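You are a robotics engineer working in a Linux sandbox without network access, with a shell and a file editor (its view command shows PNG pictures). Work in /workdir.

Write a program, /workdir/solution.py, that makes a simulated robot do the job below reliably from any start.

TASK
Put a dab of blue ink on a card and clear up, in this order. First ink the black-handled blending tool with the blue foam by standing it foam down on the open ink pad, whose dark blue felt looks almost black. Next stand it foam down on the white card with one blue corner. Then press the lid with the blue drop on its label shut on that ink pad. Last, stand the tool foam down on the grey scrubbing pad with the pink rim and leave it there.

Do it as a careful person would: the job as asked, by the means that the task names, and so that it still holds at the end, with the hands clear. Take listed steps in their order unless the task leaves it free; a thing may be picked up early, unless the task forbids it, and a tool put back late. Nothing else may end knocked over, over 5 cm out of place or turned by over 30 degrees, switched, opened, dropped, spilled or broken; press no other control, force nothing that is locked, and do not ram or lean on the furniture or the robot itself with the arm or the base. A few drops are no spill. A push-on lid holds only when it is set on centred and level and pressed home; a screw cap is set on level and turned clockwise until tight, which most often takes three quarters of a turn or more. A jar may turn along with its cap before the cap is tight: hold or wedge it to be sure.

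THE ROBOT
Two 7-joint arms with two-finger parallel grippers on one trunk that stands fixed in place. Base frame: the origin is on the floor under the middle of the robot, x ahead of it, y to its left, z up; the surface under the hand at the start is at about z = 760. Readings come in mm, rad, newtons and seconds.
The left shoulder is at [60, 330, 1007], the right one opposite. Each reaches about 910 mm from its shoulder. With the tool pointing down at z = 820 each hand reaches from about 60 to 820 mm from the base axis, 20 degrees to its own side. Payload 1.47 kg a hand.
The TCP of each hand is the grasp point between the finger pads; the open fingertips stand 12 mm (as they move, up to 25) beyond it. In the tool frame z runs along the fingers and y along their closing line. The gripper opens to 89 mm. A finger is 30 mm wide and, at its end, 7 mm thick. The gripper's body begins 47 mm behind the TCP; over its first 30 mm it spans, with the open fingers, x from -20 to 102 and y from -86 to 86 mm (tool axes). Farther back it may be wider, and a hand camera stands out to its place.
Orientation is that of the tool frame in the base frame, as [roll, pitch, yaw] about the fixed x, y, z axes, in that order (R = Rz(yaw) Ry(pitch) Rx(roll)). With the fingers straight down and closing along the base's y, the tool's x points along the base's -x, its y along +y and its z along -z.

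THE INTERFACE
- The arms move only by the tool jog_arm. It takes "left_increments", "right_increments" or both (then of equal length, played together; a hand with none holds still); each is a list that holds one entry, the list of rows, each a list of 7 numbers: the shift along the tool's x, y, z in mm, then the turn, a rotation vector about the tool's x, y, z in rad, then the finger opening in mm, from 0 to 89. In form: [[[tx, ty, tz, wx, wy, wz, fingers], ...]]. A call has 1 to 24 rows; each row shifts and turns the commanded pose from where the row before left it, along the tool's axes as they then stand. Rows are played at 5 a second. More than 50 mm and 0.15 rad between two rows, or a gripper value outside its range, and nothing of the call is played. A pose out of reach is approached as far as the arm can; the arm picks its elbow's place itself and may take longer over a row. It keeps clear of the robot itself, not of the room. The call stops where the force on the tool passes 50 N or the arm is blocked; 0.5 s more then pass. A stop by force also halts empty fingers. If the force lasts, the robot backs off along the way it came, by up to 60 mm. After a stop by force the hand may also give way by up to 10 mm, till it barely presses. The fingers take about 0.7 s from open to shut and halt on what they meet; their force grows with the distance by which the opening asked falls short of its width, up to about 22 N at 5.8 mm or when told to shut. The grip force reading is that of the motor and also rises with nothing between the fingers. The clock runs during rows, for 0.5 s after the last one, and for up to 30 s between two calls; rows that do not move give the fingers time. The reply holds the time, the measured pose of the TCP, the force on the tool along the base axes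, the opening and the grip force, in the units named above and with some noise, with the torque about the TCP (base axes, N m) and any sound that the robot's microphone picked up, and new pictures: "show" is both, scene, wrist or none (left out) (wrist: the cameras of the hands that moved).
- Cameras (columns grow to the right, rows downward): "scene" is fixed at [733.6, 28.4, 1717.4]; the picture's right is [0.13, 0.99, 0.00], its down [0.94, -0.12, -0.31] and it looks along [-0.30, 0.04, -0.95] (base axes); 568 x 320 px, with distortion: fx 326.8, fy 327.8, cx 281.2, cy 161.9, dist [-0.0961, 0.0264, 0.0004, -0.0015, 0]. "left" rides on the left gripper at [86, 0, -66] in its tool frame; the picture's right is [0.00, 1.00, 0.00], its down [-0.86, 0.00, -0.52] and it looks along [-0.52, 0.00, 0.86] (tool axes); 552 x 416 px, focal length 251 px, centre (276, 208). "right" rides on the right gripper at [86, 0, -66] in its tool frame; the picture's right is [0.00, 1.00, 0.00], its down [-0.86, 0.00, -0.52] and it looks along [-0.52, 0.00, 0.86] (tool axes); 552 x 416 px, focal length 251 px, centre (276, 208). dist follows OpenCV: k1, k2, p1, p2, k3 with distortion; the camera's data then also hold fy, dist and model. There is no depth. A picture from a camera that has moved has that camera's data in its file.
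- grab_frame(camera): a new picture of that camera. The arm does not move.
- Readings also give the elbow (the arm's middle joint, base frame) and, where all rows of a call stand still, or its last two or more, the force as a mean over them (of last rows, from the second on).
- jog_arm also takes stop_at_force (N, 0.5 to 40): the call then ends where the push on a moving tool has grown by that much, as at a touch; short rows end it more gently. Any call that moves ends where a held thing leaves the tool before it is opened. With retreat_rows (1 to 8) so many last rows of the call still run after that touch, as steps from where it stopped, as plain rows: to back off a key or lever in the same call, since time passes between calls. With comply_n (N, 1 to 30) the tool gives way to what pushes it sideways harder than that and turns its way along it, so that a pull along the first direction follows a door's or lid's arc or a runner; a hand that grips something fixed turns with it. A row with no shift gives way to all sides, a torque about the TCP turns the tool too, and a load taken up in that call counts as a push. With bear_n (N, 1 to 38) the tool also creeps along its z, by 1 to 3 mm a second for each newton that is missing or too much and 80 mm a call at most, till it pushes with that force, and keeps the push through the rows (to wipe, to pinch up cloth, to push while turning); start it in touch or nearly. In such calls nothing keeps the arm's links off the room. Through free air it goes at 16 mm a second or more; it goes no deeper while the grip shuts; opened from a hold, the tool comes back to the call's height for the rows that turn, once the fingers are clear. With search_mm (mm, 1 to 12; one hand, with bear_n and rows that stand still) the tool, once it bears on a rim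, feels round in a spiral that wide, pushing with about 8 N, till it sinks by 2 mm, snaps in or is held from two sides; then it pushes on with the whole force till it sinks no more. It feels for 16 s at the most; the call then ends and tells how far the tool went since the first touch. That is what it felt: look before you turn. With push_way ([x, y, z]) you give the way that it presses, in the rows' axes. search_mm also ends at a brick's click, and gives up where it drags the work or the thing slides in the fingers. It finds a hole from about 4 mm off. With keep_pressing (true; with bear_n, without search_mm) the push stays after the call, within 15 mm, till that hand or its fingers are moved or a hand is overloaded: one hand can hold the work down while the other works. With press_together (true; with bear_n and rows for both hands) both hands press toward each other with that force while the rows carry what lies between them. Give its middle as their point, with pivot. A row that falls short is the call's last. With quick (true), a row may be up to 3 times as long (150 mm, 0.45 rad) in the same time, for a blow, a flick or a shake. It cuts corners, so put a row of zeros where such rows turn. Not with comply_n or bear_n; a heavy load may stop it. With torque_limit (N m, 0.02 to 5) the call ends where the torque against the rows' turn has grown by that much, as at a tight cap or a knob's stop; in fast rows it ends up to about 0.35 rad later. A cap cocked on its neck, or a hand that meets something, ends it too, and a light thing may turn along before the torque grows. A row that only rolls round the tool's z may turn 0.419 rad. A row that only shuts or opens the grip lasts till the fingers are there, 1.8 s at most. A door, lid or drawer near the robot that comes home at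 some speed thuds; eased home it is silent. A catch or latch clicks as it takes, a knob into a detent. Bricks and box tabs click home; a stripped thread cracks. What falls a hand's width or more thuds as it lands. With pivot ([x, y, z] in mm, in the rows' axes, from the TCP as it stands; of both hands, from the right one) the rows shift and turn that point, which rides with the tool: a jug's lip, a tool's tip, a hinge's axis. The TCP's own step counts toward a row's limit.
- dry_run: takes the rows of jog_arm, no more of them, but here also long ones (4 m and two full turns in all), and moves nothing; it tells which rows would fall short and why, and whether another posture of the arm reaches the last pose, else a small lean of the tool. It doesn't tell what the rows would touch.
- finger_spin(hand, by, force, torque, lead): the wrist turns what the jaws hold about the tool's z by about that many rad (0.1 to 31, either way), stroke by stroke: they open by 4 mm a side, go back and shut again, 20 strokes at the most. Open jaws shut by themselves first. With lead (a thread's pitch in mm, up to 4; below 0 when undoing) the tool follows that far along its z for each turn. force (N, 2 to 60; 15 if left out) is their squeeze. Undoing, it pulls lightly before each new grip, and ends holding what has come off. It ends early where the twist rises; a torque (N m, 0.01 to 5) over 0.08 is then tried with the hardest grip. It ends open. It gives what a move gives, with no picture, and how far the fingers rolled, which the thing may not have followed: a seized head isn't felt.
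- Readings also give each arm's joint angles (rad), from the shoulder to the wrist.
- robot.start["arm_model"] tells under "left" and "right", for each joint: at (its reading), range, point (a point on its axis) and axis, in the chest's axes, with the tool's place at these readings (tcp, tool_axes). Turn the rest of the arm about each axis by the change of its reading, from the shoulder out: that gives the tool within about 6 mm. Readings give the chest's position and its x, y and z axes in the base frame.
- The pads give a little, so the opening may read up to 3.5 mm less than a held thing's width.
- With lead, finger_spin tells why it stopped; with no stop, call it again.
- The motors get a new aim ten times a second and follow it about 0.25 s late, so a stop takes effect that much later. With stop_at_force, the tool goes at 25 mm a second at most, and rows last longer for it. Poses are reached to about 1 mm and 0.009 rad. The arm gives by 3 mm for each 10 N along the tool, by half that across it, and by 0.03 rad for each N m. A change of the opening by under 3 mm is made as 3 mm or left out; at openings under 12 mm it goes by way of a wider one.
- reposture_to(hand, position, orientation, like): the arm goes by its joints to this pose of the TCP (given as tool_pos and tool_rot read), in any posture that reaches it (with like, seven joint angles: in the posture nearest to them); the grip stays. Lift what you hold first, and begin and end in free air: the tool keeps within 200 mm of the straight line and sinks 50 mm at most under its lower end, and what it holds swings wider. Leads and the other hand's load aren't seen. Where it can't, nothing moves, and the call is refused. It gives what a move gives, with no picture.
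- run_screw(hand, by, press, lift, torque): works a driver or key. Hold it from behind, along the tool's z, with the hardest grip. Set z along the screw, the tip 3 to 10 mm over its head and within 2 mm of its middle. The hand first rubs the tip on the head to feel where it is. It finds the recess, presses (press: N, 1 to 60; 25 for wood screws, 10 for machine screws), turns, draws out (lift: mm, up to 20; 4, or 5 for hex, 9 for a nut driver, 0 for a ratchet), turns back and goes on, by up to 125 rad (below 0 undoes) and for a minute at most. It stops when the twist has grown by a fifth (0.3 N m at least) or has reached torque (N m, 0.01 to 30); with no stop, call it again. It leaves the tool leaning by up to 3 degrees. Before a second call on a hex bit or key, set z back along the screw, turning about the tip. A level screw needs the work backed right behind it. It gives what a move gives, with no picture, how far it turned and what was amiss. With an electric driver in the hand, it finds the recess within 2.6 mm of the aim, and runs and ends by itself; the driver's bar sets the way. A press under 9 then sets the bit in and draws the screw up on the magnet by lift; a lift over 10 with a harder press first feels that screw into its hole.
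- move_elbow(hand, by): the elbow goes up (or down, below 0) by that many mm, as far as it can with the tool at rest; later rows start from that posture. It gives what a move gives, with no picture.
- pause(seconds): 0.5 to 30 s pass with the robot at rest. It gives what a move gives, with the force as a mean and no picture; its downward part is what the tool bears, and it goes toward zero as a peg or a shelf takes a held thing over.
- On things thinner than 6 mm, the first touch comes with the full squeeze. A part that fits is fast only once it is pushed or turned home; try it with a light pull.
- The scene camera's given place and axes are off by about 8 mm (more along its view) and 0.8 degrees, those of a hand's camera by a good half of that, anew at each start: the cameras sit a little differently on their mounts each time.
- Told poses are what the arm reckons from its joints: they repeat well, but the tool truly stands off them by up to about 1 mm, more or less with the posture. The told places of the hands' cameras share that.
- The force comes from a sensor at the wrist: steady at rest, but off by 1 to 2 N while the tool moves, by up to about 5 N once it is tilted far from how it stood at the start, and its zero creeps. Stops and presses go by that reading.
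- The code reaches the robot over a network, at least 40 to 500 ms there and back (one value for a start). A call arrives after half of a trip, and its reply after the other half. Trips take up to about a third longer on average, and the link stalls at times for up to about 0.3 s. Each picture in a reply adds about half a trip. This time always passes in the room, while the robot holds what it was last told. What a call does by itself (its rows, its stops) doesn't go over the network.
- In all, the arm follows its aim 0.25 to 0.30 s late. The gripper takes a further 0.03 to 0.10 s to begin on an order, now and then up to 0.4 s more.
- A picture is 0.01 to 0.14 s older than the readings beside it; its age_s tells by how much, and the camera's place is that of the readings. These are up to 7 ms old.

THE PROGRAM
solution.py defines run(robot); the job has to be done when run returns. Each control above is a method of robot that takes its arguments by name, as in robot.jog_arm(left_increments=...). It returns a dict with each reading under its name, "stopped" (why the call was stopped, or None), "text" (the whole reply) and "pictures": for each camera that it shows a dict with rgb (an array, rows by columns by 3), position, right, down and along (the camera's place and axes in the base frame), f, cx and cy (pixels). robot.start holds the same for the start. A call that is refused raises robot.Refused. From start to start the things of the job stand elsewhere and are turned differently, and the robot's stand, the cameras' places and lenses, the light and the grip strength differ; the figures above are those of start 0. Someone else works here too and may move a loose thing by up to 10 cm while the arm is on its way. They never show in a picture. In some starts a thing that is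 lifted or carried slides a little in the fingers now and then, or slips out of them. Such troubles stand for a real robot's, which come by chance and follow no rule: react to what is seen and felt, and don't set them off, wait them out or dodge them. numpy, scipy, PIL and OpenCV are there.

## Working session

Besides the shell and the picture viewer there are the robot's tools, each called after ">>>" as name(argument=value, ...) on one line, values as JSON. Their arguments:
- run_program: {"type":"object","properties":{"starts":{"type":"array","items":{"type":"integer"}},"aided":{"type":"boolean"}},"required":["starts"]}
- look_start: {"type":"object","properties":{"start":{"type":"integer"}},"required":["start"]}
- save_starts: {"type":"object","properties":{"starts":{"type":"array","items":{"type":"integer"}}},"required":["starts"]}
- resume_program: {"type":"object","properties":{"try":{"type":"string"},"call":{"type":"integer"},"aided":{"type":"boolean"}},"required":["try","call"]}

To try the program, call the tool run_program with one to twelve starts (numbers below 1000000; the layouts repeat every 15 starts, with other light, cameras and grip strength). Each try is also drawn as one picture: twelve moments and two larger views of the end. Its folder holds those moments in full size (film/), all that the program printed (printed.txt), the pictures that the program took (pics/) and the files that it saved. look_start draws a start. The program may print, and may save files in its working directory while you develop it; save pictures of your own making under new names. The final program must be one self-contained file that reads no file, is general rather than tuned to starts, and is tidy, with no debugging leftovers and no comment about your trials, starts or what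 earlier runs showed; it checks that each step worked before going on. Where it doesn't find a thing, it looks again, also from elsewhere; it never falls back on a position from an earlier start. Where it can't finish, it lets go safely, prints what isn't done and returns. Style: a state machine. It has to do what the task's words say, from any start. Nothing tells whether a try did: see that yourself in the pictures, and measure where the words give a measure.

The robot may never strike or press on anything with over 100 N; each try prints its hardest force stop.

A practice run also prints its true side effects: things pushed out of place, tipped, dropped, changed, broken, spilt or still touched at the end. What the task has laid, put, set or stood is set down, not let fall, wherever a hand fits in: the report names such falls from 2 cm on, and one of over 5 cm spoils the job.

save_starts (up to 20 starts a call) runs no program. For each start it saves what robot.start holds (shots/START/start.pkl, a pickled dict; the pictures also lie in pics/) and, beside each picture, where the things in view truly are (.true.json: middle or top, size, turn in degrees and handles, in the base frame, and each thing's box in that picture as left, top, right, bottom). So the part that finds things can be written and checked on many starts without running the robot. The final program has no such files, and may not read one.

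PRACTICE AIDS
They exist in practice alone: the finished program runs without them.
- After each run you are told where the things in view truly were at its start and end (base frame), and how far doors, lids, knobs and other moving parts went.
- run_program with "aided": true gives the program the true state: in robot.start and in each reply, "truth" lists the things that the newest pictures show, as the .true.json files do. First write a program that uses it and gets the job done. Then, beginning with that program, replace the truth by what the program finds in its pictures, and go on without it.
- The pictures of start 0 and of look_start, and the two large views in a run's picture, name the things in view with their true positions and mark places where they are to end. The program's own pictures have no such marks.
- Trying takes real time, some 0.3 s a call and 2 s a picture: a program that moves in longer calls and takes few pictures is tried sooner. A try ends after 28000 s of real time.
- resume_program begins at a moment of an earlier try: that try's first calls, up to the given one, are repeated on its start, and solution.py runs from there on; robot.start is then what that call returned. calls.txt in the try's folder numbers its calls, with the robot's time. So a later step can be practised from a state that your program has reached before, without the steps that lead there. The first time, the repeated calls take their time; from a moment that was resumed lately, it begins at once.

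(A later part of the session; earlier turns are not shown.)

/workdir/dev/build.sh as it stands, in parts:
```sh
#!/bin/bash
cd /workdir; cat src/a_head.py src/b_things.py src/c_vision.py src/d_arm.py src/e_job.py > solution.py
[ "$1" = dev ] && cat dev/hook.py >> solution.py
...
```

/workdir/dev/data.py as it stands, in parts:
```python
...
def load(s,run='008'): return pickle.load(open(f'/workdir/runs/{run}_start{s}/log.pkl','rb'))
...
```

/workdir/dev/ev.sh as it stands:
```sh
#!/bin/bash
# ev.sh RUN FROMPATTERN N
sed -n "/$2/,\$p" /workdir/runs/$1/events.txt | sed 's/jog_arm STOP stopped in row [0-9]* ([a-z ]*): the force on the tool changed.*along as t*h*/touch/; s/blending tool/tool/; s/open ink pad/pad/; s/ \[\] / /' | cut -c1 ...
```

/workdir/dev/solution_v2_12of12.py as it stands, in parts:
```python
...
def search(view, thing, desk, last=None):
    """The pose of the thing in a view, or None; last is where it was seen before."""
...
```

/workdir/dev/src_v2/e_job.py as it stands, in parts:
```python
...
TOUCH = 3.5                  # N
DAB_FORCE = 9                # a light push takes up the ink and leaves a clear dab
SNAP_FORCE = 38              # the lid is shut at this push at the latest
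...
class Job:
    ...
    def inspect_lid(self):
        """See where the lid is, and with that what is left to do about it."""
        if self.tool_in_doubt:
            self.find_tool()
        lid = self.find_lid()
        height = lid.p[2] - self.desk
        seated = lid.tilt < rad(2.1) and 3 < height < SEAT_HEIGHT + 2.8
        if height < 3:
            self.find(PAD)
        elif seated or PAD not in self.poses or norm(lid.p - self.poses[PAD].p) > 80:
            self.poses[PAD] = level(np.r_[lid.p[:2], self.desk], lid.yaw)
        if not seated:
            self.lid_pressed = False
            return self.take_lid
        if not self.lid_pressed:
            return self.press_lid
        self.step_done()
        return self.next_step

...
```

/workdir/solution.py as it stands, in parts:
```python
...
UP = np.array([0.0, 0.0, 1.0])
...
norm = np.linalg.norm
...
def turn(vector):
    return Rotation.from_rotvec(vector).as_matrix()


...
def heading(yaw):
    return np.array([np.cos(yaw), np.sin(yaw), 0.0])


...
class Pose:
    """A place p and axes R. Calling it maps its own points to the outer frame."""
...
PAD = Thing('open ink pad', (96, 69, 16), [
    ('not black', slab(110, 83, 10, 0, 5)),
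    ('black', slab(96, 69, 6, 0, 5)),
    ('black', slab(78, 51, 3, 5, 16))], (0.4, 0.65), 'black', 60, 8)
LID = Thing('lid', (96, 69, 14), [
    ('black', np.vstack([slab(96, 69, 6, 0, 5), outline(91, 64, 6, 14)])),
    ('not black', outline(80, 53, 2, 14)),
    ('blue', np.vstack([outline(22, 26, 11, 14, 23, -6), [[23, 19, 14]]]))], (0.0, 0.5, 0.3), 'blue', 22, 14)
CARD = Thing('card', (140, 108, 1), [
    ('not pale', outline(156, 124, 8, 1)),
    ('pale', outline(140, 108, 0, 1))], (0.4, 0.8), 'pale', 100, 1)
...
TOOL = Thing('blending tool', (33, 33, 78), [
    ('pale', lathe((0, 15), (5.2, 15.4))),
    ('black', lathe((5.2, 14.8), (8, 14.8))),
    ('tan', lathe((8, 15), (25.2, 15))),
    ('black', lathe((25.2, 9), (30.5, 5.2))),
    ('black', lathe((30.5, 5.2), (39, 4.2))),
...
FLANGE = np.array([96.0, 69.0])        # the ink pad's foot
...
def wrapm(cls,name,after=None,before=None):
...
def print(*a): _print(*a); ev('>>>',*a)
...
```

```bash
cd /workdir && python dev/dab.py 035 | cut -c1-60; for s in 105001 30013 60006; do echo "== $s"; grep place_tool runs/035_start$s/moves.txt | grep -E 'rows [0-9]+ (3.5|9) ' | sed 's/ q \[.*\] t/ t/' | cut -c1-230; done; for s in 105001 60006; do echo "== $s lid"; grep -E 'take_lid|seat_lid' runs/035_start$s/moves.txt | sed 's/ q \[.*\] t/ t/' | cut -c1-200 | head -24; done
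```

```text
035_start105001 white 255 dab 8  | F [0.1, 0.0, 1.3] off [-0
035_start30013 white 248 dab 18  | F [1.7, -0.5, -0.1] off [
035_start60006 white 243 dab 60  | F [1.3, 0.3, -0.3] off [0
== 105001
55 place_tool r rows 17 3.5 grip 0.0 goal [644.5, 134.2, 839.2] off [-0.2, 0.6, 8.1] F [0.1, 0.0, 1.3] T [-0.02, -0.01, 0.02] open 17.1 gf 28.0 t 138.2 stopped in row 13 (right hand): the force on the tool change
56 place_tool r rows 15 9 grip 0.0 goal [644.3, 134.8, 831.3] off [0.4, 0.0, 15.0] F [0.6, 0.0, 1.7] T [0.01, -0.05, 0.01] open 17.1 gf 27.4 t 141.2 stopped in row 11 (right hand): the force on the tool change
77 place_tool l rows 20 3.5 grip 0.0 goal [641.0, 13.6, 822.3] off [0.0, -0.8, 9.4] F [-0.2, -0.2, 0.5] T [0.04, -0.06, 0.0] open 17.1 gf 27.9 t 183.6 stopped in row 14 (left hand): the force on the tool changed
78 place_tool l rows 15 9 grip 0.0 goal [641.0, 12.8, 815.7] off [0.3, -0.7, 15.8] F [0.0, -0.1, 0.8] T [0.05, -0.1, 0.0] open 17.1 gf 28.2 t 186.1 stopped in row 9 (left hand): the force on the tool changed 
166 place_tool r rows 17 3.5 grip 0.0 goal [631.9, -245.3, 837.0] off [0.3, 0.3, 9.4] F [0.6, 0.1, 0.2] T [-0.01, 0.01, 0.0] open 17.1 gf 28.3 t 346.3 stopped in row 10 (right hand): the force on the tool change
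== 30013
54 place_tool r rows 17 3.5 grip 0.0 goal [648.2, 154.5, 839.6] off [-0.4, 0.1, 9.4] F [1.7, -0.5, -0.1] T [0.17, 0.16, 0.18] open 17.2 gf 28.3 t 126.7 stopped in row 12 (right hand): the force on the tool change
55 place_tool r rows 15 9 grip 0.0 goal [647.8, 154.6, 833.0] off [0.3, 0.5, 15.4] F [1.2, -1.1, 0.4] T [0.22, 0.17, 0.18] open 17.2 gf 27.8 t 129.4 stopped in row 10 (right hand): the force on the tool change
76 place_tool l rows 20 3.5 grip 0.0 goal [737.6, 26.5, 821.6] off [0.3, 0.4, 10.7] F [0.4, 0.0, 0.5] T [-0.03, 0.01, -0.01] open 17.2 gf 27.8 t 163.7 stopped in row 13 (left hand): the force on the tool changed
77 place_tool l rows 15 9 grip 0.0 goal [737.9, 26.9, 816.3] off [0.5, -0.2, 16.0] F [0.3, 0.6, 1.2] T [0.0, -0.01, -0.01] open 17.2 gf 27.9 t 166.2 stopped in row 9 (left hand): the force on the tool changed 
140 place_tool l rows 17 3.5 grip 0.0 goal [610.1, -137.4, 834.1] off [-1.1, 0.3, 11.1] F [0.4, 0.0, 0.6] T [-0.02, -0.01, -0.01] open 16.8 gf 27.7 t 262.6 stopped in row 10 (left hand): the force on the tool changed
== 60006
54 place_tool r rows 17 3.5 grip 0.0 goal [614.9, 69.0, 837.7] off [0.6, 0.0, 9.8] F [1.3, 0.3, -0.3] T [0.09, 0.13, 0.14] open 17.8 gf 26.8 t 122.1 stopped in row 11 (right hand): the force on the tool change
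55 place_tool r rows 15 9 grip 0.0 goal [615.5, 69.0, 831.5] off [0.2, 1.1, 15.2] F [0.9, 0.8, 0.9] T [0.13, 0.17, 0.14] open 17.0 gf 25.4 t 124.5 stopped in row 9 (right hand): the force on the tool changed
76 place_tool r rows 20 3.5 grip 0.0 goal [702.8, -34.0, 821.7] off [0.4, 0.2, 10.5] F [0.1, 0.2, 1.6] T [-0.08, 0.03, -0.01] open 16.6 gf 25.4 t 158.2 stopped in row 14 (right hand): the force on the tool change
77 place_tool r rows 15 9 grip 0.0 goal [703.2, -33.8, 816.2] off [0.2, -0.3, 15.9] F [0.2, 0.5, 1.8] T [-0.04, 0.02, -0.02] open 16.6 gf 25.9 t 160.5 stopped in row 8 (right hand): the force on the tool changed
164 place_tool l rows 17 3.5 grip 0.0 goal [486.6, -265.2, 832.6] off [0.3, -0.1, 13.6] F [0.4, -0.3, 0.8] T [0.0, 0.03, 0.01] open 17.0 gf 26.3 t 292.6 stopped in row 8 (left hand): the force on the tool changed 
== 105001 lid
91 take_lid l rows 13  grip 82.0 goal [737.5, 194.7, 828.5] off [0.2, -0.6, 0.1] F [-2.0, -0.6, 0.1] T [0.1, -0.27, 0.12] open 81.9 gf 0.1 t 209.3 None
93 take_lid l rows 3  grip 82.0 goal [737.5, 194.8, 818.6] off [-0.1, 0.2, -0.2] F [-1.7, -0.2, 0.0] T [0.03, -0.24, 0.1] open 81.9 gf 0.0 t 211.3 None
94 take_lid l rows 13 4.5 grip 82.0 goal [737.4, 195.0, 783.5] off [0.2, -0.1, 0.4] F [-2.0, -0.2, 0.1] T [0.04, -0.27, 0.11] open 81.9 gf 0.1 t 214.8 None
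95 take_lid l rows 2  grip 0.0 goal [737.6, 194.9, 783.9] off [0.4, 0.0, 0.3] F [-1.8, -0.4, 2.1] T [0.05, -0.28, 0.15] open 68.9 gf 27.9 t 216.4 None
96 seat_lid l rows 3  grip 0.0 goal [738.0, 194.9, 817.2] off [-0.5, -0.1, -0.6] F [-1.7, -0.3, -0.1] T [0.06, -0.23, 0.09] open 68.9 gf 27.8 t 217.9 None
97 seat_lid l rows 8  grip 0.0 goal [610.6, 210.2, 817.2] off [-0.5, 0.6, 0.1] F [-1.6, -0.7, -0.3] T [0.1, -0.25, 0.11] open 15.0 gf 3.1 t 219.7 stopped in row 6 (left hand): the held thing left the 
98 seat_lid l rows 4  grip 0.0 goal [610.1, 210.8, 817.3] off [0.4, 0.0, 0.1] F [-1.8, -0.3, 0.0] T [0.05, -0.26, 0.1] open 0.0 gf 22.5 t 221.4 None
108 take_lid l rows 3  grip 89.0 goal [569.0, 202.2, 890.5] off [-0.1, 0.2, -0.2] F [-1.2, 0.6, -1.3] T [-0.03, -0.25, -0.08] open 88.9 gf 0.1 t 238.7 None
109 take_lid l rows 16  grip 82.0 goal [624.4, 217.3, 839.0] off [0.8, 0.4, -0.1] F [-2.2, -0.1, 0.2] T [0.04, -0.27, 0.16] open 81.5 gf 0.0 t 242.8 None
111 take_lid l rows 3  grip 82.0 goal [624.6, 217.4, 828.9] off [-0.6, -0.3, -0.2] F [-2.4, -0.1, 0.1] T [0.03, -0.3, 0.17] open 81.5 gf 0.2 t 244.7 None
112 take_lid l rows 13 4.5 grip 82.0 goal [624.0, 217.1, 793.4] off [0.0, -0.1, 0.2] F [-2.3, -0.3, 0.1] T [0.05, -0.29, 0.18] open 81.5 gf 0.1 t 248.2 None
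113 take_lid l rows 2  grip 0.0 goal [624.0, 217.0, 793.6] off [0.0, 0.1, 0.2] F [-2.2, -0.1, -0.1] T [0.02, -0.28, 0.16] open 68.9 gf 27.8 t 249.8 None
114 seat_lid l rows 3  grip 0.0 goal [624.0, 217.1, 827.4] off [-0.3, -0.3, -0.4] F [-2.5, -0.2, 0.1] T [0.06, -0.31, 0.19] open 68.9 gf 27.9 t 251.3 None
115 seat_lid l rows 6  grip 0.0 goal [610.1, 210.0, 816.8] off [-0.1, 0.3, 0.1] F [-2.2, 0.0, -0.3] T [0.01, -0.31, 0.11] open 68.9 gf 28.1 t 253.4 None
117 seat_lid l rows 4  grip 0.0 goal [644.8, 144.3, 820.7] off [0.1, -0.6, -0.0] F [-1.9, 0.3, -0.2] T [-0.03, -0.26, 0.05] open 68.9 gf 27.1 t 255.8 None
119 seat_lid l rows 3  grip 0.0 goal [644.8, 144.3, 807.1] off [-0.1, 0.9, -0.8] F [-1.8, 0.0, -0.2] T [0.02, -0.25, 0.07] open 68.9 gf 27.6 t 257.8 None
120 seat_lid l rows 3  grip 0.0 goal [644.8, 144.3, 807.1] off [0.2, -0.3, 0.2] F [-1.7, 0.1, -0.2] T [0.0, -0.24, 0.05] open 68.9 gf 27.9 t 259.2 None
121 seat_lid l rows 9 3.5 grip 0.0 goal [645.0, 144.0, 795.5] off [-0.1, 0.0, 0.7] F [-1.9, 0.3, -0.5] T [-0.05, -0.28, 0.05] open 68.9 gf 27.2 t 261.9 None
122 seat_lid l rows 10 7.0 grip 0.0 goal [647.9, 154.9, 789.4] off [-0.6, -0.1, -0.2] F [-1.9, 0.0, 0.9] T [0.01, -0.25, 0.1] open 68.9 gf 28.3 t 264.8 None
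123 seat_lid l rows 2  grip 89.0 goal [647.3, 154.8, 789.2] off [-0.1, -0.1, 0.0] F [-2.0, -0.3, 0.0] T [0.04, -0.28, 0.11] open 88.9 gf 0.0 t 266.2 None
124 seat_lid l rows 5  grip 89.0 goal [647.2, 154.7, 890.6] off [-0.3, 0.6, -0.5] F [-1.9, -0.3, -0.1] T [0.04, -0.27, 0.1] open 88.9 gf 0.1 t 268.1 None
== 60006 lid
92 take_lid l rows 12  grip 82.0 goal [788.4, 146.0, 828.5] off [0.4, -0.5, -0.5] F [0.4, -0.1, 0.1] T [0.02, 0.06, -0.02] open 82.1 gf 0.0 t 183.8 None
94 take_lid l rows 3  grip 82.0 goal [788.3, 145.5, 818.0] off [-0.2, -0.6, -0.1] F [-0.1, -0.5, 0.3] T [0.1, 0.0, 0.03] open 82.1 gf 0.1 t 185.2 None
95 take_lid l rows 13 4.5 grip 82.0 goal [788.1, 144.9, 783.5] off [0.2, 0.1, 0.2] F [0.2, -0.3, 0.2] T [0.04, 0.03, 0.01] open 82.1 gf 0.1 t 188.4 None
96 take_lid l rows 2  grip 0.0 goal [788.3, 145.0, 783.7] off [0.0, 0.0, 0.3] F [0.2, -0.1, 0.5] T [0.05, 0.03, 0.01] open 68.8 gf 25.5 t 189.8 None
97 seat_lid l rows 3  grip 0.0 goal [788.3, 145.0, 817.0] off [-0.2, -0.2, 0.1] F [-0.2, -0.4, -0.3] T [0.04, -0.03, 0.04] open 68.8 gf 26.1 t 191.0 None
98 seat_lid l rows 10  grip 0.0 goal [575.2, 142.4, 817.0] off [42.9, 1.6, 0.2] F [0.1, -0.3, -0.1] T [0.04, 0.02, 0.02] open 0.0 gf 20.6 t 192.9 stopped in row 5 (left hand): the held thing left the 
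99 seat_lid l rows 4  grip 0.0 goal [618.1, 144.0, 817.2] off [0.2, -0.1, 0.2] F [0.0, -0.1, 0.0] T [0.01, 0.0, 0.01] open 0.0 gf 20.2 t 194.3 None
112 take_lid l rows 16  grip 82.0 goal [719.9, 136.3, 828.5] off [-0.4, -0.3, -0.8] F [0.2, -0.3, 0.2] T [0.06, 0.05, 0.02] open 81.8 gf 0.1 t 214.7 None
114 take_lid l rows 3  grip 82.0 goal [720.5, 136.2, 817.7] off [-0.2, 0.1, -0.3] F [0.2, -0.4, 0.5] T [0.08, 0.03, 0.01] open 81.8 gf 0.0 t 216.1 None
115 take_lid l rows 13 4.5 grip 82.0 goal [720.3, 136.3, 783.5] off [0.4, -0.3, 0.6] F [0.1, -0.1, 0.1] T [0.04, 0.02, 0.01] open 81.8 gf 0.0 t 219.3 None
116 take_lid l rows 2  grip 0.0 goal [720.7, 136.0, 784.1] off [0.0, 0.0, 0.2] F [0.0, -0.1, 0.4] T [0.04, 0.0, 0.01] open 68.8 gf 25.9 t 221.1 None
117 seat_lid l rows 3  grip 0.0 goal [720.7, 136.0, 817.3] off [0.2, -0.2, -0.5] F [0.0, -0.5, -0.3] T [0.06, -0.01, 0.02] open 68.8 gf 26.2 t 222.3 None
118 seat_lid l rows 8  grip 0.0 goal [575.8, 143.4, 817.3] off [-0.4, 0.8, -0.4] F [0.1, -0.2, -0.2] T [0.02, 0.01, 0.01] open 68.8 gf 25.3 t 224.5 None
120 seat_lid l rows 4  grip 0.0 goal [613.0, 78.8, 822.7] off [0.3, -0.5, 0.1] F [-0.1, 0.1, 0.0] T [-0.01, -0.01, 0.01] open 68.8 gf 26.1 t 226.1 None
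122 seat_lid l rows 3  grip 0.0 goal [613.0, 78.8, 809.1] off [-0.2, -0.0, -0.0] F [0.1, -0.2, 0.0] T [0.03, 0.02, 0.01] open 68.8 gf 26.3 t 227.5 None
123 seat_lid l rows 9 3.5 grip 0.0 goal [612.8, 78.8, 797.5] off [0.4, 0.1, 0.3] F [0.2, 0.2, -0.2] T [-0.03, 0.02, 0.0] open 68.8 gf 26.2 t 229.9 None
124 seat_lid l rows 10 7.0 grip 0.0 goal [615.8, 89.8, 791.2] off [-0.2, -1.2, 1.6] F [0.3, -0.1, -0.1] T [0.03, 0.03, 0.0] open 68.8 gf 25.7 t 232.7 stopped in row 10 (left hand): the force on the to
125 seat_lid l rows 2  grip 89.0 goal [615.6, 88.6, 792.8] off [0.1, -0.1, 0.1] F [0.2, -0.2, -0.1] T [0.03, 0.01, 0.01] open 88.8 gf 0.0 t 234.1 None
126 seat_lid l rows 5  grip 89.0 goal [615.7, 88.5, 889.8] off [-0.1, 0.2, 0.0] F [0.4, -0.2, 0.1] T [0.02, 0.06, -0.01] open 88.8 gf 0.0 t 235.7 None
```

```bash
cd /workdir && python - <<'E'
p='src/e_job.py'; s=open(p).read()
a="norm(lid.p - self.poses[PAD].p) > 80:"; assert s.count(a)==1
s=s.replace(a,"norm(lid.p - self.poses[PAD].p) > norm(FLANGE):")
a="# a light push takes up the ink and leaves a clear dab"; assert s.count(a)==1
s=s.replace(a,"# a light push takes up the ink and leaves the dab")
open(p,'w').write(s)
E
cat > dev/x_move.py <<'E'

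# ---- stale beliefs, as after a thing was moved
SEEN=set(); RNG=[None]
def stale(job,key,thing):
    if key in SEEN or thing not in job.poses: return
    SEEN.add(key)
    if RNG[0] is None: RNG[0]=np.random.default_rng(int(abs(job.robot.start['left_tool_pos'][0]*10)))
    r=RNG[0]; p=job.poses[thing]
    for _ in range(200):
        d=r.uniform(60,100)*heading(r.uniform(0,6.3)); q=Pose(p.p+d,turn(r.uniform(-.3,.3)*UP)@p.R)
        if q.p[0]<830 and all(norm((q.p-o.p)[:2])>100 for t,o in job.poses.items() if t is not thing and norm((p.p-o.p)[:2])>40): break
    job.poses[thing]=q; print('STALE',key,d.round().tolist())
wrapm(Job,'take_tool',before=lambda s: s.todo[0] is not CARD and stale(s,'tool before '+s.todo[0].name,TOOL))
wrapm(Job,'place_tool',before=lambda s: s.errand[0] and stale(s,s.errand[0].name,s.errand[0]))
wrapm(Job,'take_lid',before=lambda s: stale(s,'lid before taking',LID))
wrapm(Job,'seat_lid',before=lambda s: stale(s,'pad before seating',PAD))
wrapm(Job,'press_lid',before=lambda s: stale(s,'lid before pressing',LID))
E
cat dev/build.sh; dev/build.sh dev dev/x_move.py; tail -5 solution.py
```

```text
#!/bin/bash
cd /workdir; cat src/a_head.py src/b_things.py src/c_vision.py src/d_arm.py src/e_job.py > solution.py
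[ "$1" = dev ] && cat dev/hook.py >> solution.py
[ -n "$2" ] && cat dev/$2 >> solution.py
python -m py_compile solution.py && python -c "import solution" && wc -l solution.py; rm -rf __pycache__
1458 solution.py
    except BaseException: print(traceback.format_exc())
    _print('calls',JOB.robot.n,'pics',len(LOG),'time',JOB.robot.t,'cpu',round(time.process_time()-t))
    open('moves.txt','w').write('\n'.join(CALLS)+'\n')
    open('events.txt','w').write('\n'.join(EV)+'\n')
    pickle.dump(dict(log=LOG,desk=JOB.desk,mount={a.name:a.mount for a in JOB.arms},hue={a.name:a.hue for a in JOB.arms}),open('log.pkl','wb'))cat: dev/dev/x_move.py: No such file or directory
```

>>> run_program(starts=[1,4,9,13])

```text
start 1: the program ran to its end; ended at 276 s after 152 calls; force stops 0; side effects: none; picture: runs/036_start1/film.png
truly, at the start (base frame, mm): blending tool for blue ink middle [653.0, -56.0, 773.0], turned -84.0 degrees; blue ink pad middle [645.0, 158.0, 768.0], turned -59.0 degrees; white card with a blue corner middle [639.0, 27.0, 761.0], its own corners [[570.0, 81.0, 760.0], [569.0, -27.0, 760.0], [709.0, -28.0, 760.0], [709.0, 80.0, 760.0]], 100% lying open; stamp scrubbing pad middle [630.0, -244.0, 767.0], turned 73.0 degrees; blue foam pad middle [692.0, -51.0, 779.0], turned -84.0 degrees; ink roller middle [617.0, -420.0, 767.0], turned -90.0 degrees; blue ink pad lid middle [734.0, 201.0, 767.0], turned -64.0 degrees; rubber roller middle [685.0, -420.0, 776.0], turned to 1.8 degrees (shut 0.0, open 360.0)
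truly, at the end (base frame, mm): blending tool for blue ink middle [630.0, -244.0, 816.0], turned -169.0 degrees; white card with a blue corner middle [639.0, 27.0, 761.0], its own corners [[570.0, 81.0, 760.0], [569.0, -27.0, 760.0], [709.0, -28.0, 760.0], [709.0, 80.0, 760.0]], 100% lying open; stamp scrubbing pad middle [630.0, -244.0, 767.0], turned 73.0 degrees; cream card middle [620.0, 515.0, 761.0], its own corners [[552.0, 571.0, 760.0], [548.0, 463.0, 760.0], [688.0, 459.0, 760.0], [692.0, 567.0, 760.0]], 100% lying open; craft heat tool middle [646.0, -535.0, 785.0], turned -90.0 degrees; stamping platform lid middle [628.0, 730.0, 773.0], turned to -0.5 degrees (shut 0.0, open 171.0); stamping platform middle [631.0, 730.0, 769.0], turned -90.0 degrees; ink roller middle [617.0, -420.0, 767.0], turned -90.0 degrees; rubber roller middle [685.0, -420.0, 776.0], turned to 1.8 degrees (shut 0.0, open 360.0)
truly, parts that move: rubber roller turns from 0 (shut) to 360 (open) degrees: 1.8 at the start, 1.8 to 1.8 on the way, 1.8 at the end; heat tool switch turns from -12 (shut) to 12 (open) degrees: -12 at the start, -12 to -12 on the way, -12 at the end; stamping platform lid turns from 0 (shut) to 171 (open) degrees: -0.5 at the start, -0.5 to -0.5 on the way, -0.5 at the end
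Done: stand the tool on the ink pad
Done: stand the tool on the card
The lid snapped home.
Done: press the lid shut on the ink pad
Done: leave the tool on the scrubbing pad
All done.
calls 152 pics 39 time 275.5 cpu 19

start 4: the program ran to its end; ended at 321 s after 180 calls; force stops 0; side effects: none; picture: runs/036_start4/film.png
truly, at the start (base frame, mm): blending tool for blue ink middle [753.0, -156.0, 773.0], turned -84.0 degrees; blue ink pad middle [690.0, 43.0, 768.0], turned -124.0 degrees; white card with a blue corner middle [739.0, -74.0, 761.0], its own corners [[670.0, -19.0, 760.0], [669.0, -127.0, 760.0], [809.0, -128.0, 760.0], [809.0, -20.0, 760.0]], 100% lying open; stamp scrubbing pad middle [655.0, -255.0, 767.0], turned -171.0 degrees; blue foam pad middle [791.0, -151.0, 779.0], turned -84.0 degrees
truly, at the end (base frame, mm): blending tool for blue ink middle [654.0, -257.0, 816.0], turned -155.0 degrees; blue ink pad middle [715.0, 23.0, 768.0], turned -127.0 degrees; white card with a blue corner middle [741.0, -90.0, 761.0], its own corners [[661.0, -52.0, 760.0], [684.0, -157.0, 760.0], [821.0, -127.0, 760.0], [798.0, -22.0, 760.0]], 100% lying open; stamp scrubbing pad middle [655.0, -255.0, 767.0], turned -171.0 degrees; stamping platform lid middle [728.0, 630.0, 773.0], turned to -0.5 degrees (shut 0.0, open 171.0); stamping platform middle [731.0, 630.0, 769.0], turned -90.0 degrees; cream card middle [720.0, 415.0, 761.0], its own corners [[652.0, 471.0, 760.0], [648.0, 363.0, 760.0], [788.0, 358.0, 760.0], [792.0, 466.0, 760.0]], 100% lying open
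truly, parts that move: heat tool switch turns from -12 (shut) to 12 (open) degrees: -12 at the start, -12 to -12 on the way, -12 at the end; rubber roller turns from 0 (shut) to 360 (open) degrees: 1.8 at the start, 1.8 to 1.8 on the way, 1.8 at the end; stamping platform lid turns from 0 (shut) to 171 (open) degrees: -0.5 at the start, -0.5 to -0.5 on the way, -0.5 at the end; tool stand turntable turns from 0 (shut) to 360 (open) degrees: -0 at the start, -0 to -0 on the way, -0 at the end
Done: stand the tool on the ink pad
Done: stand the tool on the card
seat_lid: the lid slipped out of the fingers
The lid snapped home.
Done: press the lid shut on the ink pad
Done: leave the tool on the scrubbing pad
All done.
calls 180 pics 46 time 320.5 cpu 21

start 9: the program ran to its end; ended at 296 s after 162 calls; force stops 0; side effects: none; picture: runs/036_start9/film.png
truly, at the start (base frame, mm): blending tool for blue ink middle [653.0, -156.0, 773.0], turned -84.0 degrees; blue ink pad middle [578.0, 59.0, 768.0], turned -98.0 degrees; white card with a blue corner middle [639.0, -74.0, 761.0], its own corners [[570.0, -19.0, 760.0], [569.0, -127.0, 760.0], [709.0, -128.0, 760.0], [709.0, -20.0, 760.0]], 100% lying open; stamp scrubbing pad middle [424.0, -340.0, 767.0], turned 88.0 degrees; blue ink pad lid middle [734.0, 101.0, 767.0], turned -64.0 degrees; cream card middle [620.0, 415.0, 761.0], its own corners [[552.0, 471.0, 760.0], [548.0, 363.0, 760.0], [688.0, 358.0, 760.0], [692.0, 466.0, 760.0]], 100% lying open; blue foam pad middle [691.0, -151.0, 779.0], turned -84.0 degrees
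truly, at the end (base frame, mm): blending tool for blue ink middle [427.0, -339.0, 816.0], turned -137.0 degrees; white card with a blue corner middle [639.0, -73.0, 761.0], its own corners [[569.0, -19.0, 760.0], [569.0, -127.0, 760.0], [709.0, -128.0, 760.0], [709.0, -20.0, 760.0]], 100% lying open; stamp scrubbing pad middle [424.0, -340.0, 767.0], turned 88.0 degrees; ink roller middle [617.0, -520.0, 767.0], turned -90.0 degrees; stamping platform lid middle [628.0, 630.0, 773.0], turned to -0.5 degrees (shut 0.0, open 171.0); stamping platform middle [631.0, 630.0, 769.0], turned -90.0 degrees; blue foam pad middle [427.0, -339.0, 777.0], turned -137.0 degrees; rubber roller middle [684.0, -520.0, 776.0], turned to 1.8 degrees (shut 0.0, open 360.0); cream card middle [620.0, 415.0, 761.0], its own corners [[552.0, 471.0, 760.0], [548.0, 363.0, 760.0], [688.0, 358.0, 760.0], [692.0, 466.0, 760.0]], 100% lying open
truly, parts that move: heat tool switch turns from -12 (shut) to 12 (open) degrees: -12 at the start, -12 to -12 on the way, -12 at the end; rubber roller turns from 0 (shut) to 360 (open) degrees: 1.8 at the start, 1.8 to 1.8 on the way, 1.8 at the end; stamping platform lid turns from 0 (shut) to 171 (open) degrees: -0.5 at the start, -0.5 to -0.5 on the way, -0.5 at the end
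Done: stand the tool on the ink pad
Done: stand the tool on the card
The lid snapped home.
Done: press the lid shut on the ink pad
Done: leave the tool on the scrubbing pad
All done.
calls 162 pics 41 time 295.9 cpu 19

start 13: the program ran to its end; ended at 276 s after 151 calls; force stops 0; side effects: none; picture: runs/036_start13/film.png
truly, at the start (base frame, mm): blending tool for blue ink middle [753.0, -56.0, 773.0], turned -84.0 degrees; blue ink pad middle [647.0, 176.0, 768.0], turned 114.0 degrees; white card with a blue corner middle [739.0, 26.0, 761.0], its own corners [[670.0, 81.0, 760.0], [669.0, -27.0, 760.0], [809.0, -28.0, 760.0], [809.0, 80.0, 760.0]], 100% lying open; stamp scrubbing pad middle [612.0, -139.0, 767.0], turned 110.0 degrees; embosser lever middle [717.0, -740.0, 875.0], turned to -0.0 degrees (shut 0.0, open 33.0); seal embosser middle [737.0, -740.0, 803.0], turned -90.0 degrees; embosser die middle [760.0, -740.0, 783.0], slid to -0.0 (shut 0.0, open 8.0); craft heat tool middle [746.0, -535.0, 785.0], turned -90.0 degrees; cream card middle [720.0, 515.0, 761.0], its own corners [[652.0, 571.0, 760.0], [648.0, 463.0, 760.0], [788.0, 458.0, 760.0], [792.0, 566.0, 760.0]], 100% lying open; blue ink pad lid middle [834.0, 201.0, 767.0], turned -64.0 degrees
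truly, at the end (base frame, mm): blending tool for blue ink middle [610.0, -140.0, 816.0], turned -165.0 degrees; white card with a blue corner middle [739.0, 26.0, 761.0], its own corners [[670.0, 81.0, 760.0], [669.0, -27.0, 760.0], [809.0, -28.0, 760.0], [809.0, 80.0, 760.0]], 100% lying open; stamp scrubbing pad middle [612.0, -139.0, 767.0], turned 110.0 degrees; embosser lever middle [717.0, -740.0, 875.0], turned to -0.0 degrees (shut 0.0, open 33.0); cream card middle [720.0, 515.0, 761.0], its own corners [[652.0, 571.0, 760.0], [648.0, 463.0, 760.0], [788.0, 458.0, 760.0], [792.0, 566.0, 760.0]], 100% lying open; stamping platform lid middle [728.0, 730.0, 773.0], turned to -0.5 degrees (shut 0.0, open 171.0); ink roller middle [717.0, -420.0, 767.0], turned -90.0 degrees; stamping platform middle [731.0, 730.0, 769.0], turned -90.0 degrees; craft heat tool middle [746.0, -535.0, 785.0], turned -90.0 degrees; seal embosser middle [737.0, -740.0, 803.0], turned -90.0 degrees; embosser die middle [760.0, -740.0, 783.0], slid to -0.0 (shut 0.0, open 8.0); heat tool switch middle [805.0, -536.0, 815.0], turned to -12.0 degrees (shut -12.0, open 12.0)
truly, parts that move: embosser lever turns from 0 (shut) to 33 (open) degrees: -0 at the start, -0 to -0 on the way, -0 at the end; embosser die slides from 0 (shut) to 8 (open) mm: -0 at the start, -0 to -0 on the way, -0 at the end; heat tool switch turns from -12 (shut) to 12 (open) degrees: -12 at the start, -12 to -12 on the way, -12 at the end; stamping platform lid turns from 0 (shut) to 171 (open) degrees: -0.5 at the start, -0.5 to -0.5 on the way, -0.5 at the end; rubber roller turns from 0 (shut) to 360 (open) degrees: 1.8 at the start, 1.8 to 1.8 on the way, 1.8 at the end
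Done: stand the tool on the ink pad
Done: stand the tool on the card
The lid snapped home.
Done: press the lid shut on the ink pad
Done: leave the tool on the scrubbing pad
All done.
calls 151 pics 39 time 275.9 cpu 19
```

```bash
cd /workdir && dev/ev.sh 036_start4 take_lid 40; grep -E 'take_lid|seat_lid|recover' runs/036_start4/moves.txt | sed 's/ q \[.*\] t/ t/; s/ T \[[^]]*\]//' | cut -c1-170 | head -34; python - <<'E'
import json,glob,os,numpy as np,cv2
fs=sorted(glob.glob('runs/036_start4/pics/*.png'))[26:38]
out=[]
for f in fs:
    j=json.load(open(f[:-4]+'.json')); im=cv2.imread(f)
    X,Y=np.meshgrid(np.arange(880,600,-0.8),np.arange(170,-150,-0.8),indexing='ij')
    P=np.dstack([X,Y,0*X+764])-j['position']
    u=P@j['right']/(P@j['along'])*j['f']+j['cx']; v=P@j['down']/(P@j['along'])*j['f']+j['cy']
    o=cv2.remap(im,u.astype('f4'),v.astype('f4'),cv2.INTER_LINEAR); o=(255*(o/255.)**0.7).astype('u1')
    a=np.radians(-124); R=np.array([[np.cos(a),-np.sin(a)],[np.sin(a),np.cos(a)]])
    for C in ([[670,-19],[669,-127],[809,-128],[809,-20]],np.array([[48,34.5],[-48,34.5],[-48,-34.5],[48,-34.5]])@R.T+[690,43]):
        C=np.array(C,float); pts=np.c_[(170-C[:,1])/0.8,(880-C[:,0])/0.8].astype(np.int32); cv2.polylines(o,[pts],True,(0,255,0),1)
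    cv2.putText(o,os.path.basename(f),(4,16),0,0.5,(0,255,255),1); out.append(o)
cv2.imwrite('dev/a.png',np.vstack([np.hstack(out[i:i+4]) for i in (0,4,8)]))
E
```

```text
take_lid r call 89 t 176.6 pic 26
   before grasp lid [835.2, 101.1, 760.0] tilt 0.0
   gripped left 68.9 yaw,lean [-64.1, 42.0] off [0.4, -0.2, 0.5]
seat_lid l call 97 t 194.2 pic 27
   in hand lid [650.9, -17.6, 794.2] tilt 0.3
      slid [-0.4, -0.5, -0.2] [0.2, 0.3, 0.1]
   follow pad [690.4, 41.4, 760.0] tilt 0.0
   traced pad [690.7, 42.2, 760.0] tilt 0.0
   in hand lid [690.8, 45.7, 798.9] tilt 7.1
      slid [-0.1, 0.0, 0.1] [-0.0, -0.0, -0.1]
   call 103 jog_arm STOP stopped in row 3 (left hand): the held thing left the tool; the commanded pose is now the measured one [689.6, 46.3, 813.4] F [-0.2, 0.1, -0.3] T
>>> seat_lid: the lid slipped out of the fingers
recover l call 104 t 205.4 pic 29
   release at [691.0, 43.7, 789.0] tilt 7.1 yaw,lean [57.9, 38.2] F [0.0, 0.2, -0.2] rel pad [2.27, 0.81, 29.01]
inspect_lid l call 106 t 208.0 pic 29
   two views tool [756.2, -90.5, 761.0] tilt 0.9
   traced lid [719.2, 28.9, 771.5] tilt 6.7
take_lid l call 113 t 220.7 pic 32
   before grasp lid [719.2, 28.3, 770.7] tilt 6.6
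   gripped right 68.9 yaw,lean [52.3, 30.3] off [0.6, 0.3, 0.9]
seat_lid r call 121 t 238.8 pic 33
   in hand lid [651.0, -17.5, 792.9] tilt 0.4
      slid [-0.6, 0.2, -0.0] [0.2, 0.1, -0.1]
   follow pad [714.6, 27.5, 760.0] tilt 0.0
   in hand lid [673.7, -28.6, 793.0] tilt 0.2
      slid [-0.0, 0.0, -0.0] [0.0, 0.0, 0.0]
   follow pad [715.0, 27.7, 760.0] tilt 0.0
   traced pad [715.0, 28.2, 760.3] tilt 0.0
   in hand lid [715.3, 30.6, 799.1] tilt 7.1
      slid [-0.0, 0.0, 0.0] [-0.1, -0.0, -0.0]
   call 131 touch [717.8, 25.3, 793.2] F [-0.6, 0.4, -0.1] T [-30.0, -90.0, -60.0] open 68.9
   release at [715.5, 22.1, 767.7] tilt 0.1 yaw,lean [53.7, 32.9] F [-0.6, 0.4, -0.1] rel pad [-4.24, -3.77, 7.68]
inspect_lid r call 133 t 254.7 pic 36
   traced lid [715.4, 22.2, 766.7] tilt 0.2
press_lid r call 135 t 256.5 pic 37
   call 150 jog_arm STOP None heard: snap [724.1, 26.2, 805.9] F [-2.7, -0.9, 19.6] T [-150.0, 170.0, -30.0] open 0.0
   pressed True snap True
>>> The lid snapped home.
inspect_lid r call 152 t 279.8 pic 38
   traced lid [715.4, 22.8, 765.5] tilt 0.2
90 take_lid r rows 2  grip 89.0 goal [656.5, 21.1, 995.0] off [0.4, 0.3, 0.0] F [-0.4, 0.8, 0.0] open 88.9 gf 0.2 t 177.8 None
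91 take_lid r REPOSTURE t 180.8 None
92 take_lid l REPOSTURE t 183.2 None
93 take_lid l rows 18  grip 82.0 goal [833.8, 101.8, 829.3] off [-0.4, -1.9, -0.2] F [-0.4, 0.6, -0.6] open 81.9 gf 0.0 t 188.2 None
95 take_lid l rows 3  grip 82.0 goal [834.8, 102.1, 819.1] off [0.4, 0.2, -0.1] F [0.0, 0.5, -0.5] open 81.9 gf 0.0 t 189.6 None
96 take_lid l rows 13 4.5 grip 82.0 goal [835.2, 102.3, 784.3] off [-0.3, -0.6, -0.2] F [0.0, 0.6, -0.6] open 81.9 gf 0.0 t 192.8 None
97 take_lid l rows 2  grip 0.0 goal [834.9, 101.7, 784.1] off [0.3, 0.2, 0.7] F [0.0, 0.1, 1.5] open 68.9 gf 27.3 t 194.2 None
98 seat_lid l rows 3  grip 0.0 goal [835.2, 101.9, 817.8] off [0.0, 0.0, -0.6] F [0.0, 0.7, -0.9] open 68.9 gf 27.6 t 195.4 None
99 seat_lid l rows 21  grip 0.0 goal [650.3, -17.4, 817.8] off [-0.1, -0.9, 1.0] F [0.0, 0.1, -0.8] open 68.9 gf 28.0 t 200.2 None
101 seat_lid l rows 4  grip 0.0 goal [689.1, 47.0, 823.4] off [-0.2, 0.8, 0.0] F [-0.2, 0.1, -0.6] open 68.9 gf 28.4 t 201.9 None
103 seat_lid l rows 3  grip 0.0 goal [689.1, 47.0, 809.9] off [0.5, -0.7, 3.5] F [-0.2, 0.1, -0.3] open 0.0 gf 21.3 t 204.0 stopped in row 3 (left hand): the held thing l
104 seat_lid l rows 4  grip 0.0 goal [689.6, 46.3, 813.4] off [0.2, 0.0, 0.5] F [0.0, 0.2, -0.2] open 0.0 gf 22.0 t 205.4 None
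105 recover l rows 2  grip 24.0 goal [689.8, 46.3, 813.9] off [0.0, 0.0, 0.0] F [-0.3, 0.1, -0.2] open 24.1 gf 0.1 t 206.6 None
106 recover l rows 4  grip 24.0 goal [689.8, 46.3, 903.0] off [-0.1, 0.0, -0.2] F [-0.5, 0.4, -0.3] open 24.1 gf 0.1 t 208.0 None
114 take_lid l rows 3  grip 89.0 goal [652.0, 40.8, 995.0] off [0.1, 1.1, 0.7] F [0.2, 0.5, -0.4] open 88.9 gf 0.0 t 222.3 None
115 take_lid l REPOSTURE t 225.4 None
116 take_lid r REPOSTURE t 227.9 None
117 take_lid r rows 15  grip 82.0 goal [723.6, 31.3, 840.3] off [-0.7, 1.5, 1.1] F [-0.5, 0.2, 0.3] open 81.9 gf 0.0 t 232.2 None
119 take_lid r rows 3  grip 82.0 goal [723.6, 30.2, 831.4] off [0.5, 0.2, -0.3] F [-0.6, 0.3, 0.3] open 81.9 gf 0.1 t 233.6 None
120 take_lid r rows 14 4.5 grip 82.0 goal [724.1, 30.4, 794.6] off [0.1, 0.1, 0.7] F [-0.7, 0.5, 0.6] open 81.9 gf 0.1 t 237.0 None
121 take_lid r rows 2  grip 0.0 goal [724.2, 30.5, 795.3] off [0.0, 0.0, 0.2] F [-0.7, 0.4, 0.6] open 68.9 gf 28.1 t 238.8 None
122 seat_lid r rows 3  grip 0.0 goal [724.2, 30.5, 823.7] off [0.0, 0.2, -0.5] F [-0.6, 0.4, 0.4] open 68.9 gf 27.6 t 240.0 None
123 seat_lid r rows 7  grip 0.0 goal [653.0, -13.8, 818.2] off [-0.0, -0.8, -0.4] F [-0.8, 0.5, -0.1] open 68.9 gf 27.3 t 242.0 None
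125 seat_lid r rows 5  grip 0.0 goal [675.8, -26.0, 818.5] off [-0.2, -0.0, -0.4] F [-0.6, 0.5, -0.1] open 68.9 gf 27.9 t 243.9 None
127 seat_lid r rows 4  grip 0.0 goal [715.9, 36.6, 823.8] off [0.4, 0.2, 0.4] F [-0.5, 0.4, -0.1] open 68.9 gf 28.6 t 245.5 None
129 seat_lid r rows 3  grip 0.0 goal [715.9, 36.6, 810.3] off [0.1, 0.0, -0.4] F [-0.6, 0.7, 0.0] open 68.9 gf 27.8 t 246.9 None
130 seat_lid r rows 9 3.5 grip 0.0 goal [716.0, 36.6, 798.7] off [0.3, -0.3, -0.1] F [-0.4, 0.8, -0.1] open 68.9 gf 27.2 t 249.4 None
131 seat_lid r rows 10 7.0 grip 0.0 goal [718.2, 25.5, 792.2] off [-0.4, -0.2, 1.0] F [-0.6, 0.4, -0.1] open 68.9 gf 27.9 t 251.9 stopped in row 10 (right hand): the forc
132 seat_lid r rows 2  grip 89.0 goal [717.8, 25.3, 793.2] off [0.0, 0.0, 0.0] F [-0.6, 0.6, 0.1] open 88.9 gf 0.0 t 253.1 None
133 seat_lid r rows 5  grip 89.0 goal [717.8, 25.3, 890.6] off [0.3, -0.1, 0.4] F [-0.8, 0.6, 0.2] open 88.9 gf 0.1 t 254.7 None
```

View /workdir/dev/a.png

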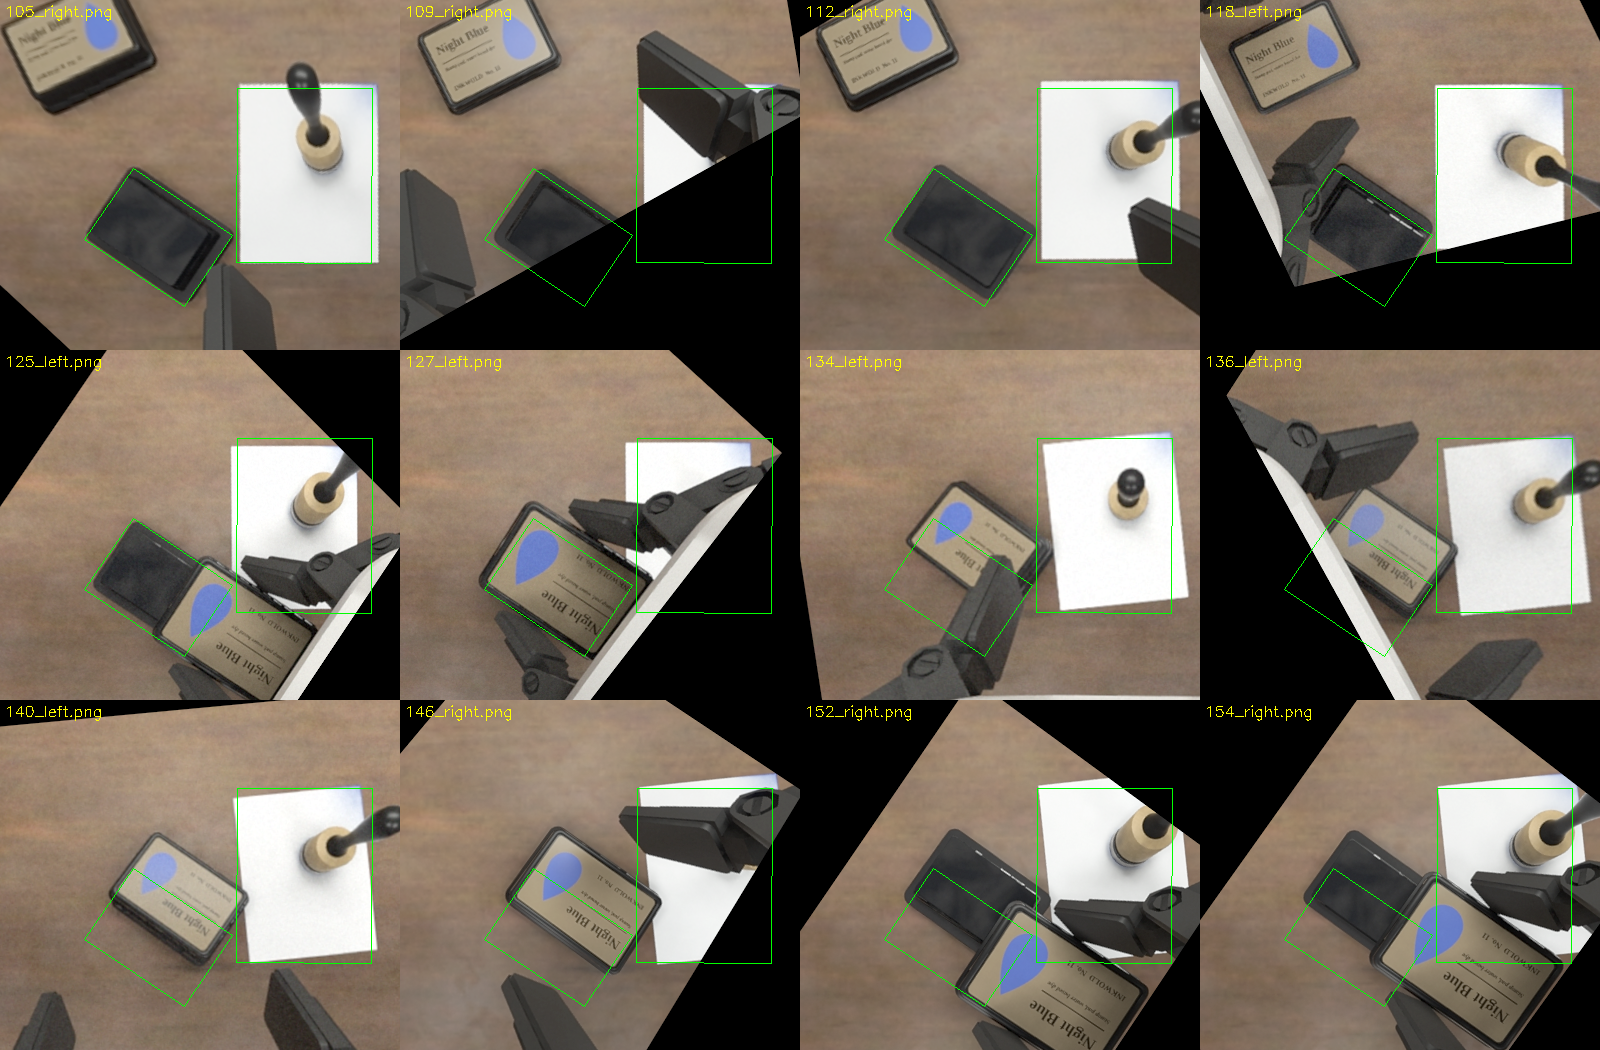

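```bash
cd /workdir && python - <<'E'
import glob,re,collections,numpy as np
C=collections.Counter()
for d in sorted(glob.glob('runs/0[23]*')):
    try: M=open(d+'/moves.txt').read().split('\n'); E=open(d+'/events.txt').read().split('\n')
    except: continue
    idx=[i for i,l in enumerate(M) if 'seat_lid' in l and 'rows 10 7.0' in l]
    rel=[(i,l) for i,l in enumerate(E) if 'release at' in l and re.search(r'rel pad \[-?[34]\.',l)]
    if not idx or len(idx)!=len(rel): continue
    for i,(k,l) in zip(idx,rel):
        g=lambda s:np.array(eval(re.search(r'goal (\[.*?\])',s).group(1)))
        v=g(M[i])-g(M[i-1]); yaw=np.radians(eval(re.search(r'yaw,lean (\[.*?\])',l).group(1))[0])
        a=v[0]*np.cos(yaw)+v[1]*np.sin(yaw); b=-v[0]*np.sin(yaw)+v[1]*np.cos(yaw)
        nxt=[x.split()[0] for x in E[k+1:] if x and not x.startswith(' ')][:2]
        C[(int(np.sign(a)),int(np.sign(b)),nxt[-1])]+=1
for k in sorted(C): print(k,C[k])
E
grep -n "least, most\|55 if\|, 7, 36\|, 59, 74\|SKIRT_GRIP\|LID_OPENING =" src/*.py; grep -n "grasp(\|\.take(" dev/hook.py dev/x_*.py | head
```

```text
(-1, -1, 'press_lid') 14
(-1, 1, 'press_lid') 11
(1, -1, 'press_lid') 1
src/b_things.py:49:LID_OPENING = 82
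src/b_things.py:50:SKIRT_GRIP = 67.3                      # at a smaller opening the fingers hold the lid by its upper step
src/d_arm.py:191:    def take(self, thing, pose, least, most):
src/d_arm.py:199:        return self.load is not None and self.reading('opening') > (55 if self.load is LID else 5)
src/e_job.py:114:        self.grasp(TOOL, seen * planned.inverse() * grasp, 7, 36)
src/e_job.py:175:        self.grasp(LID, self.lid_still_there(arm.look()) * planned.inverse() * grasp, 59, 74)
src/e_job.py:299:    def grasp(self, thing, grasp, least, most):
src/e_job.py:309:        arm.take(thing, self.poses[thing], least, most)
src/e_job.py:313:        if self.arm.reading('opening') < SKIRT_GRIP:
```

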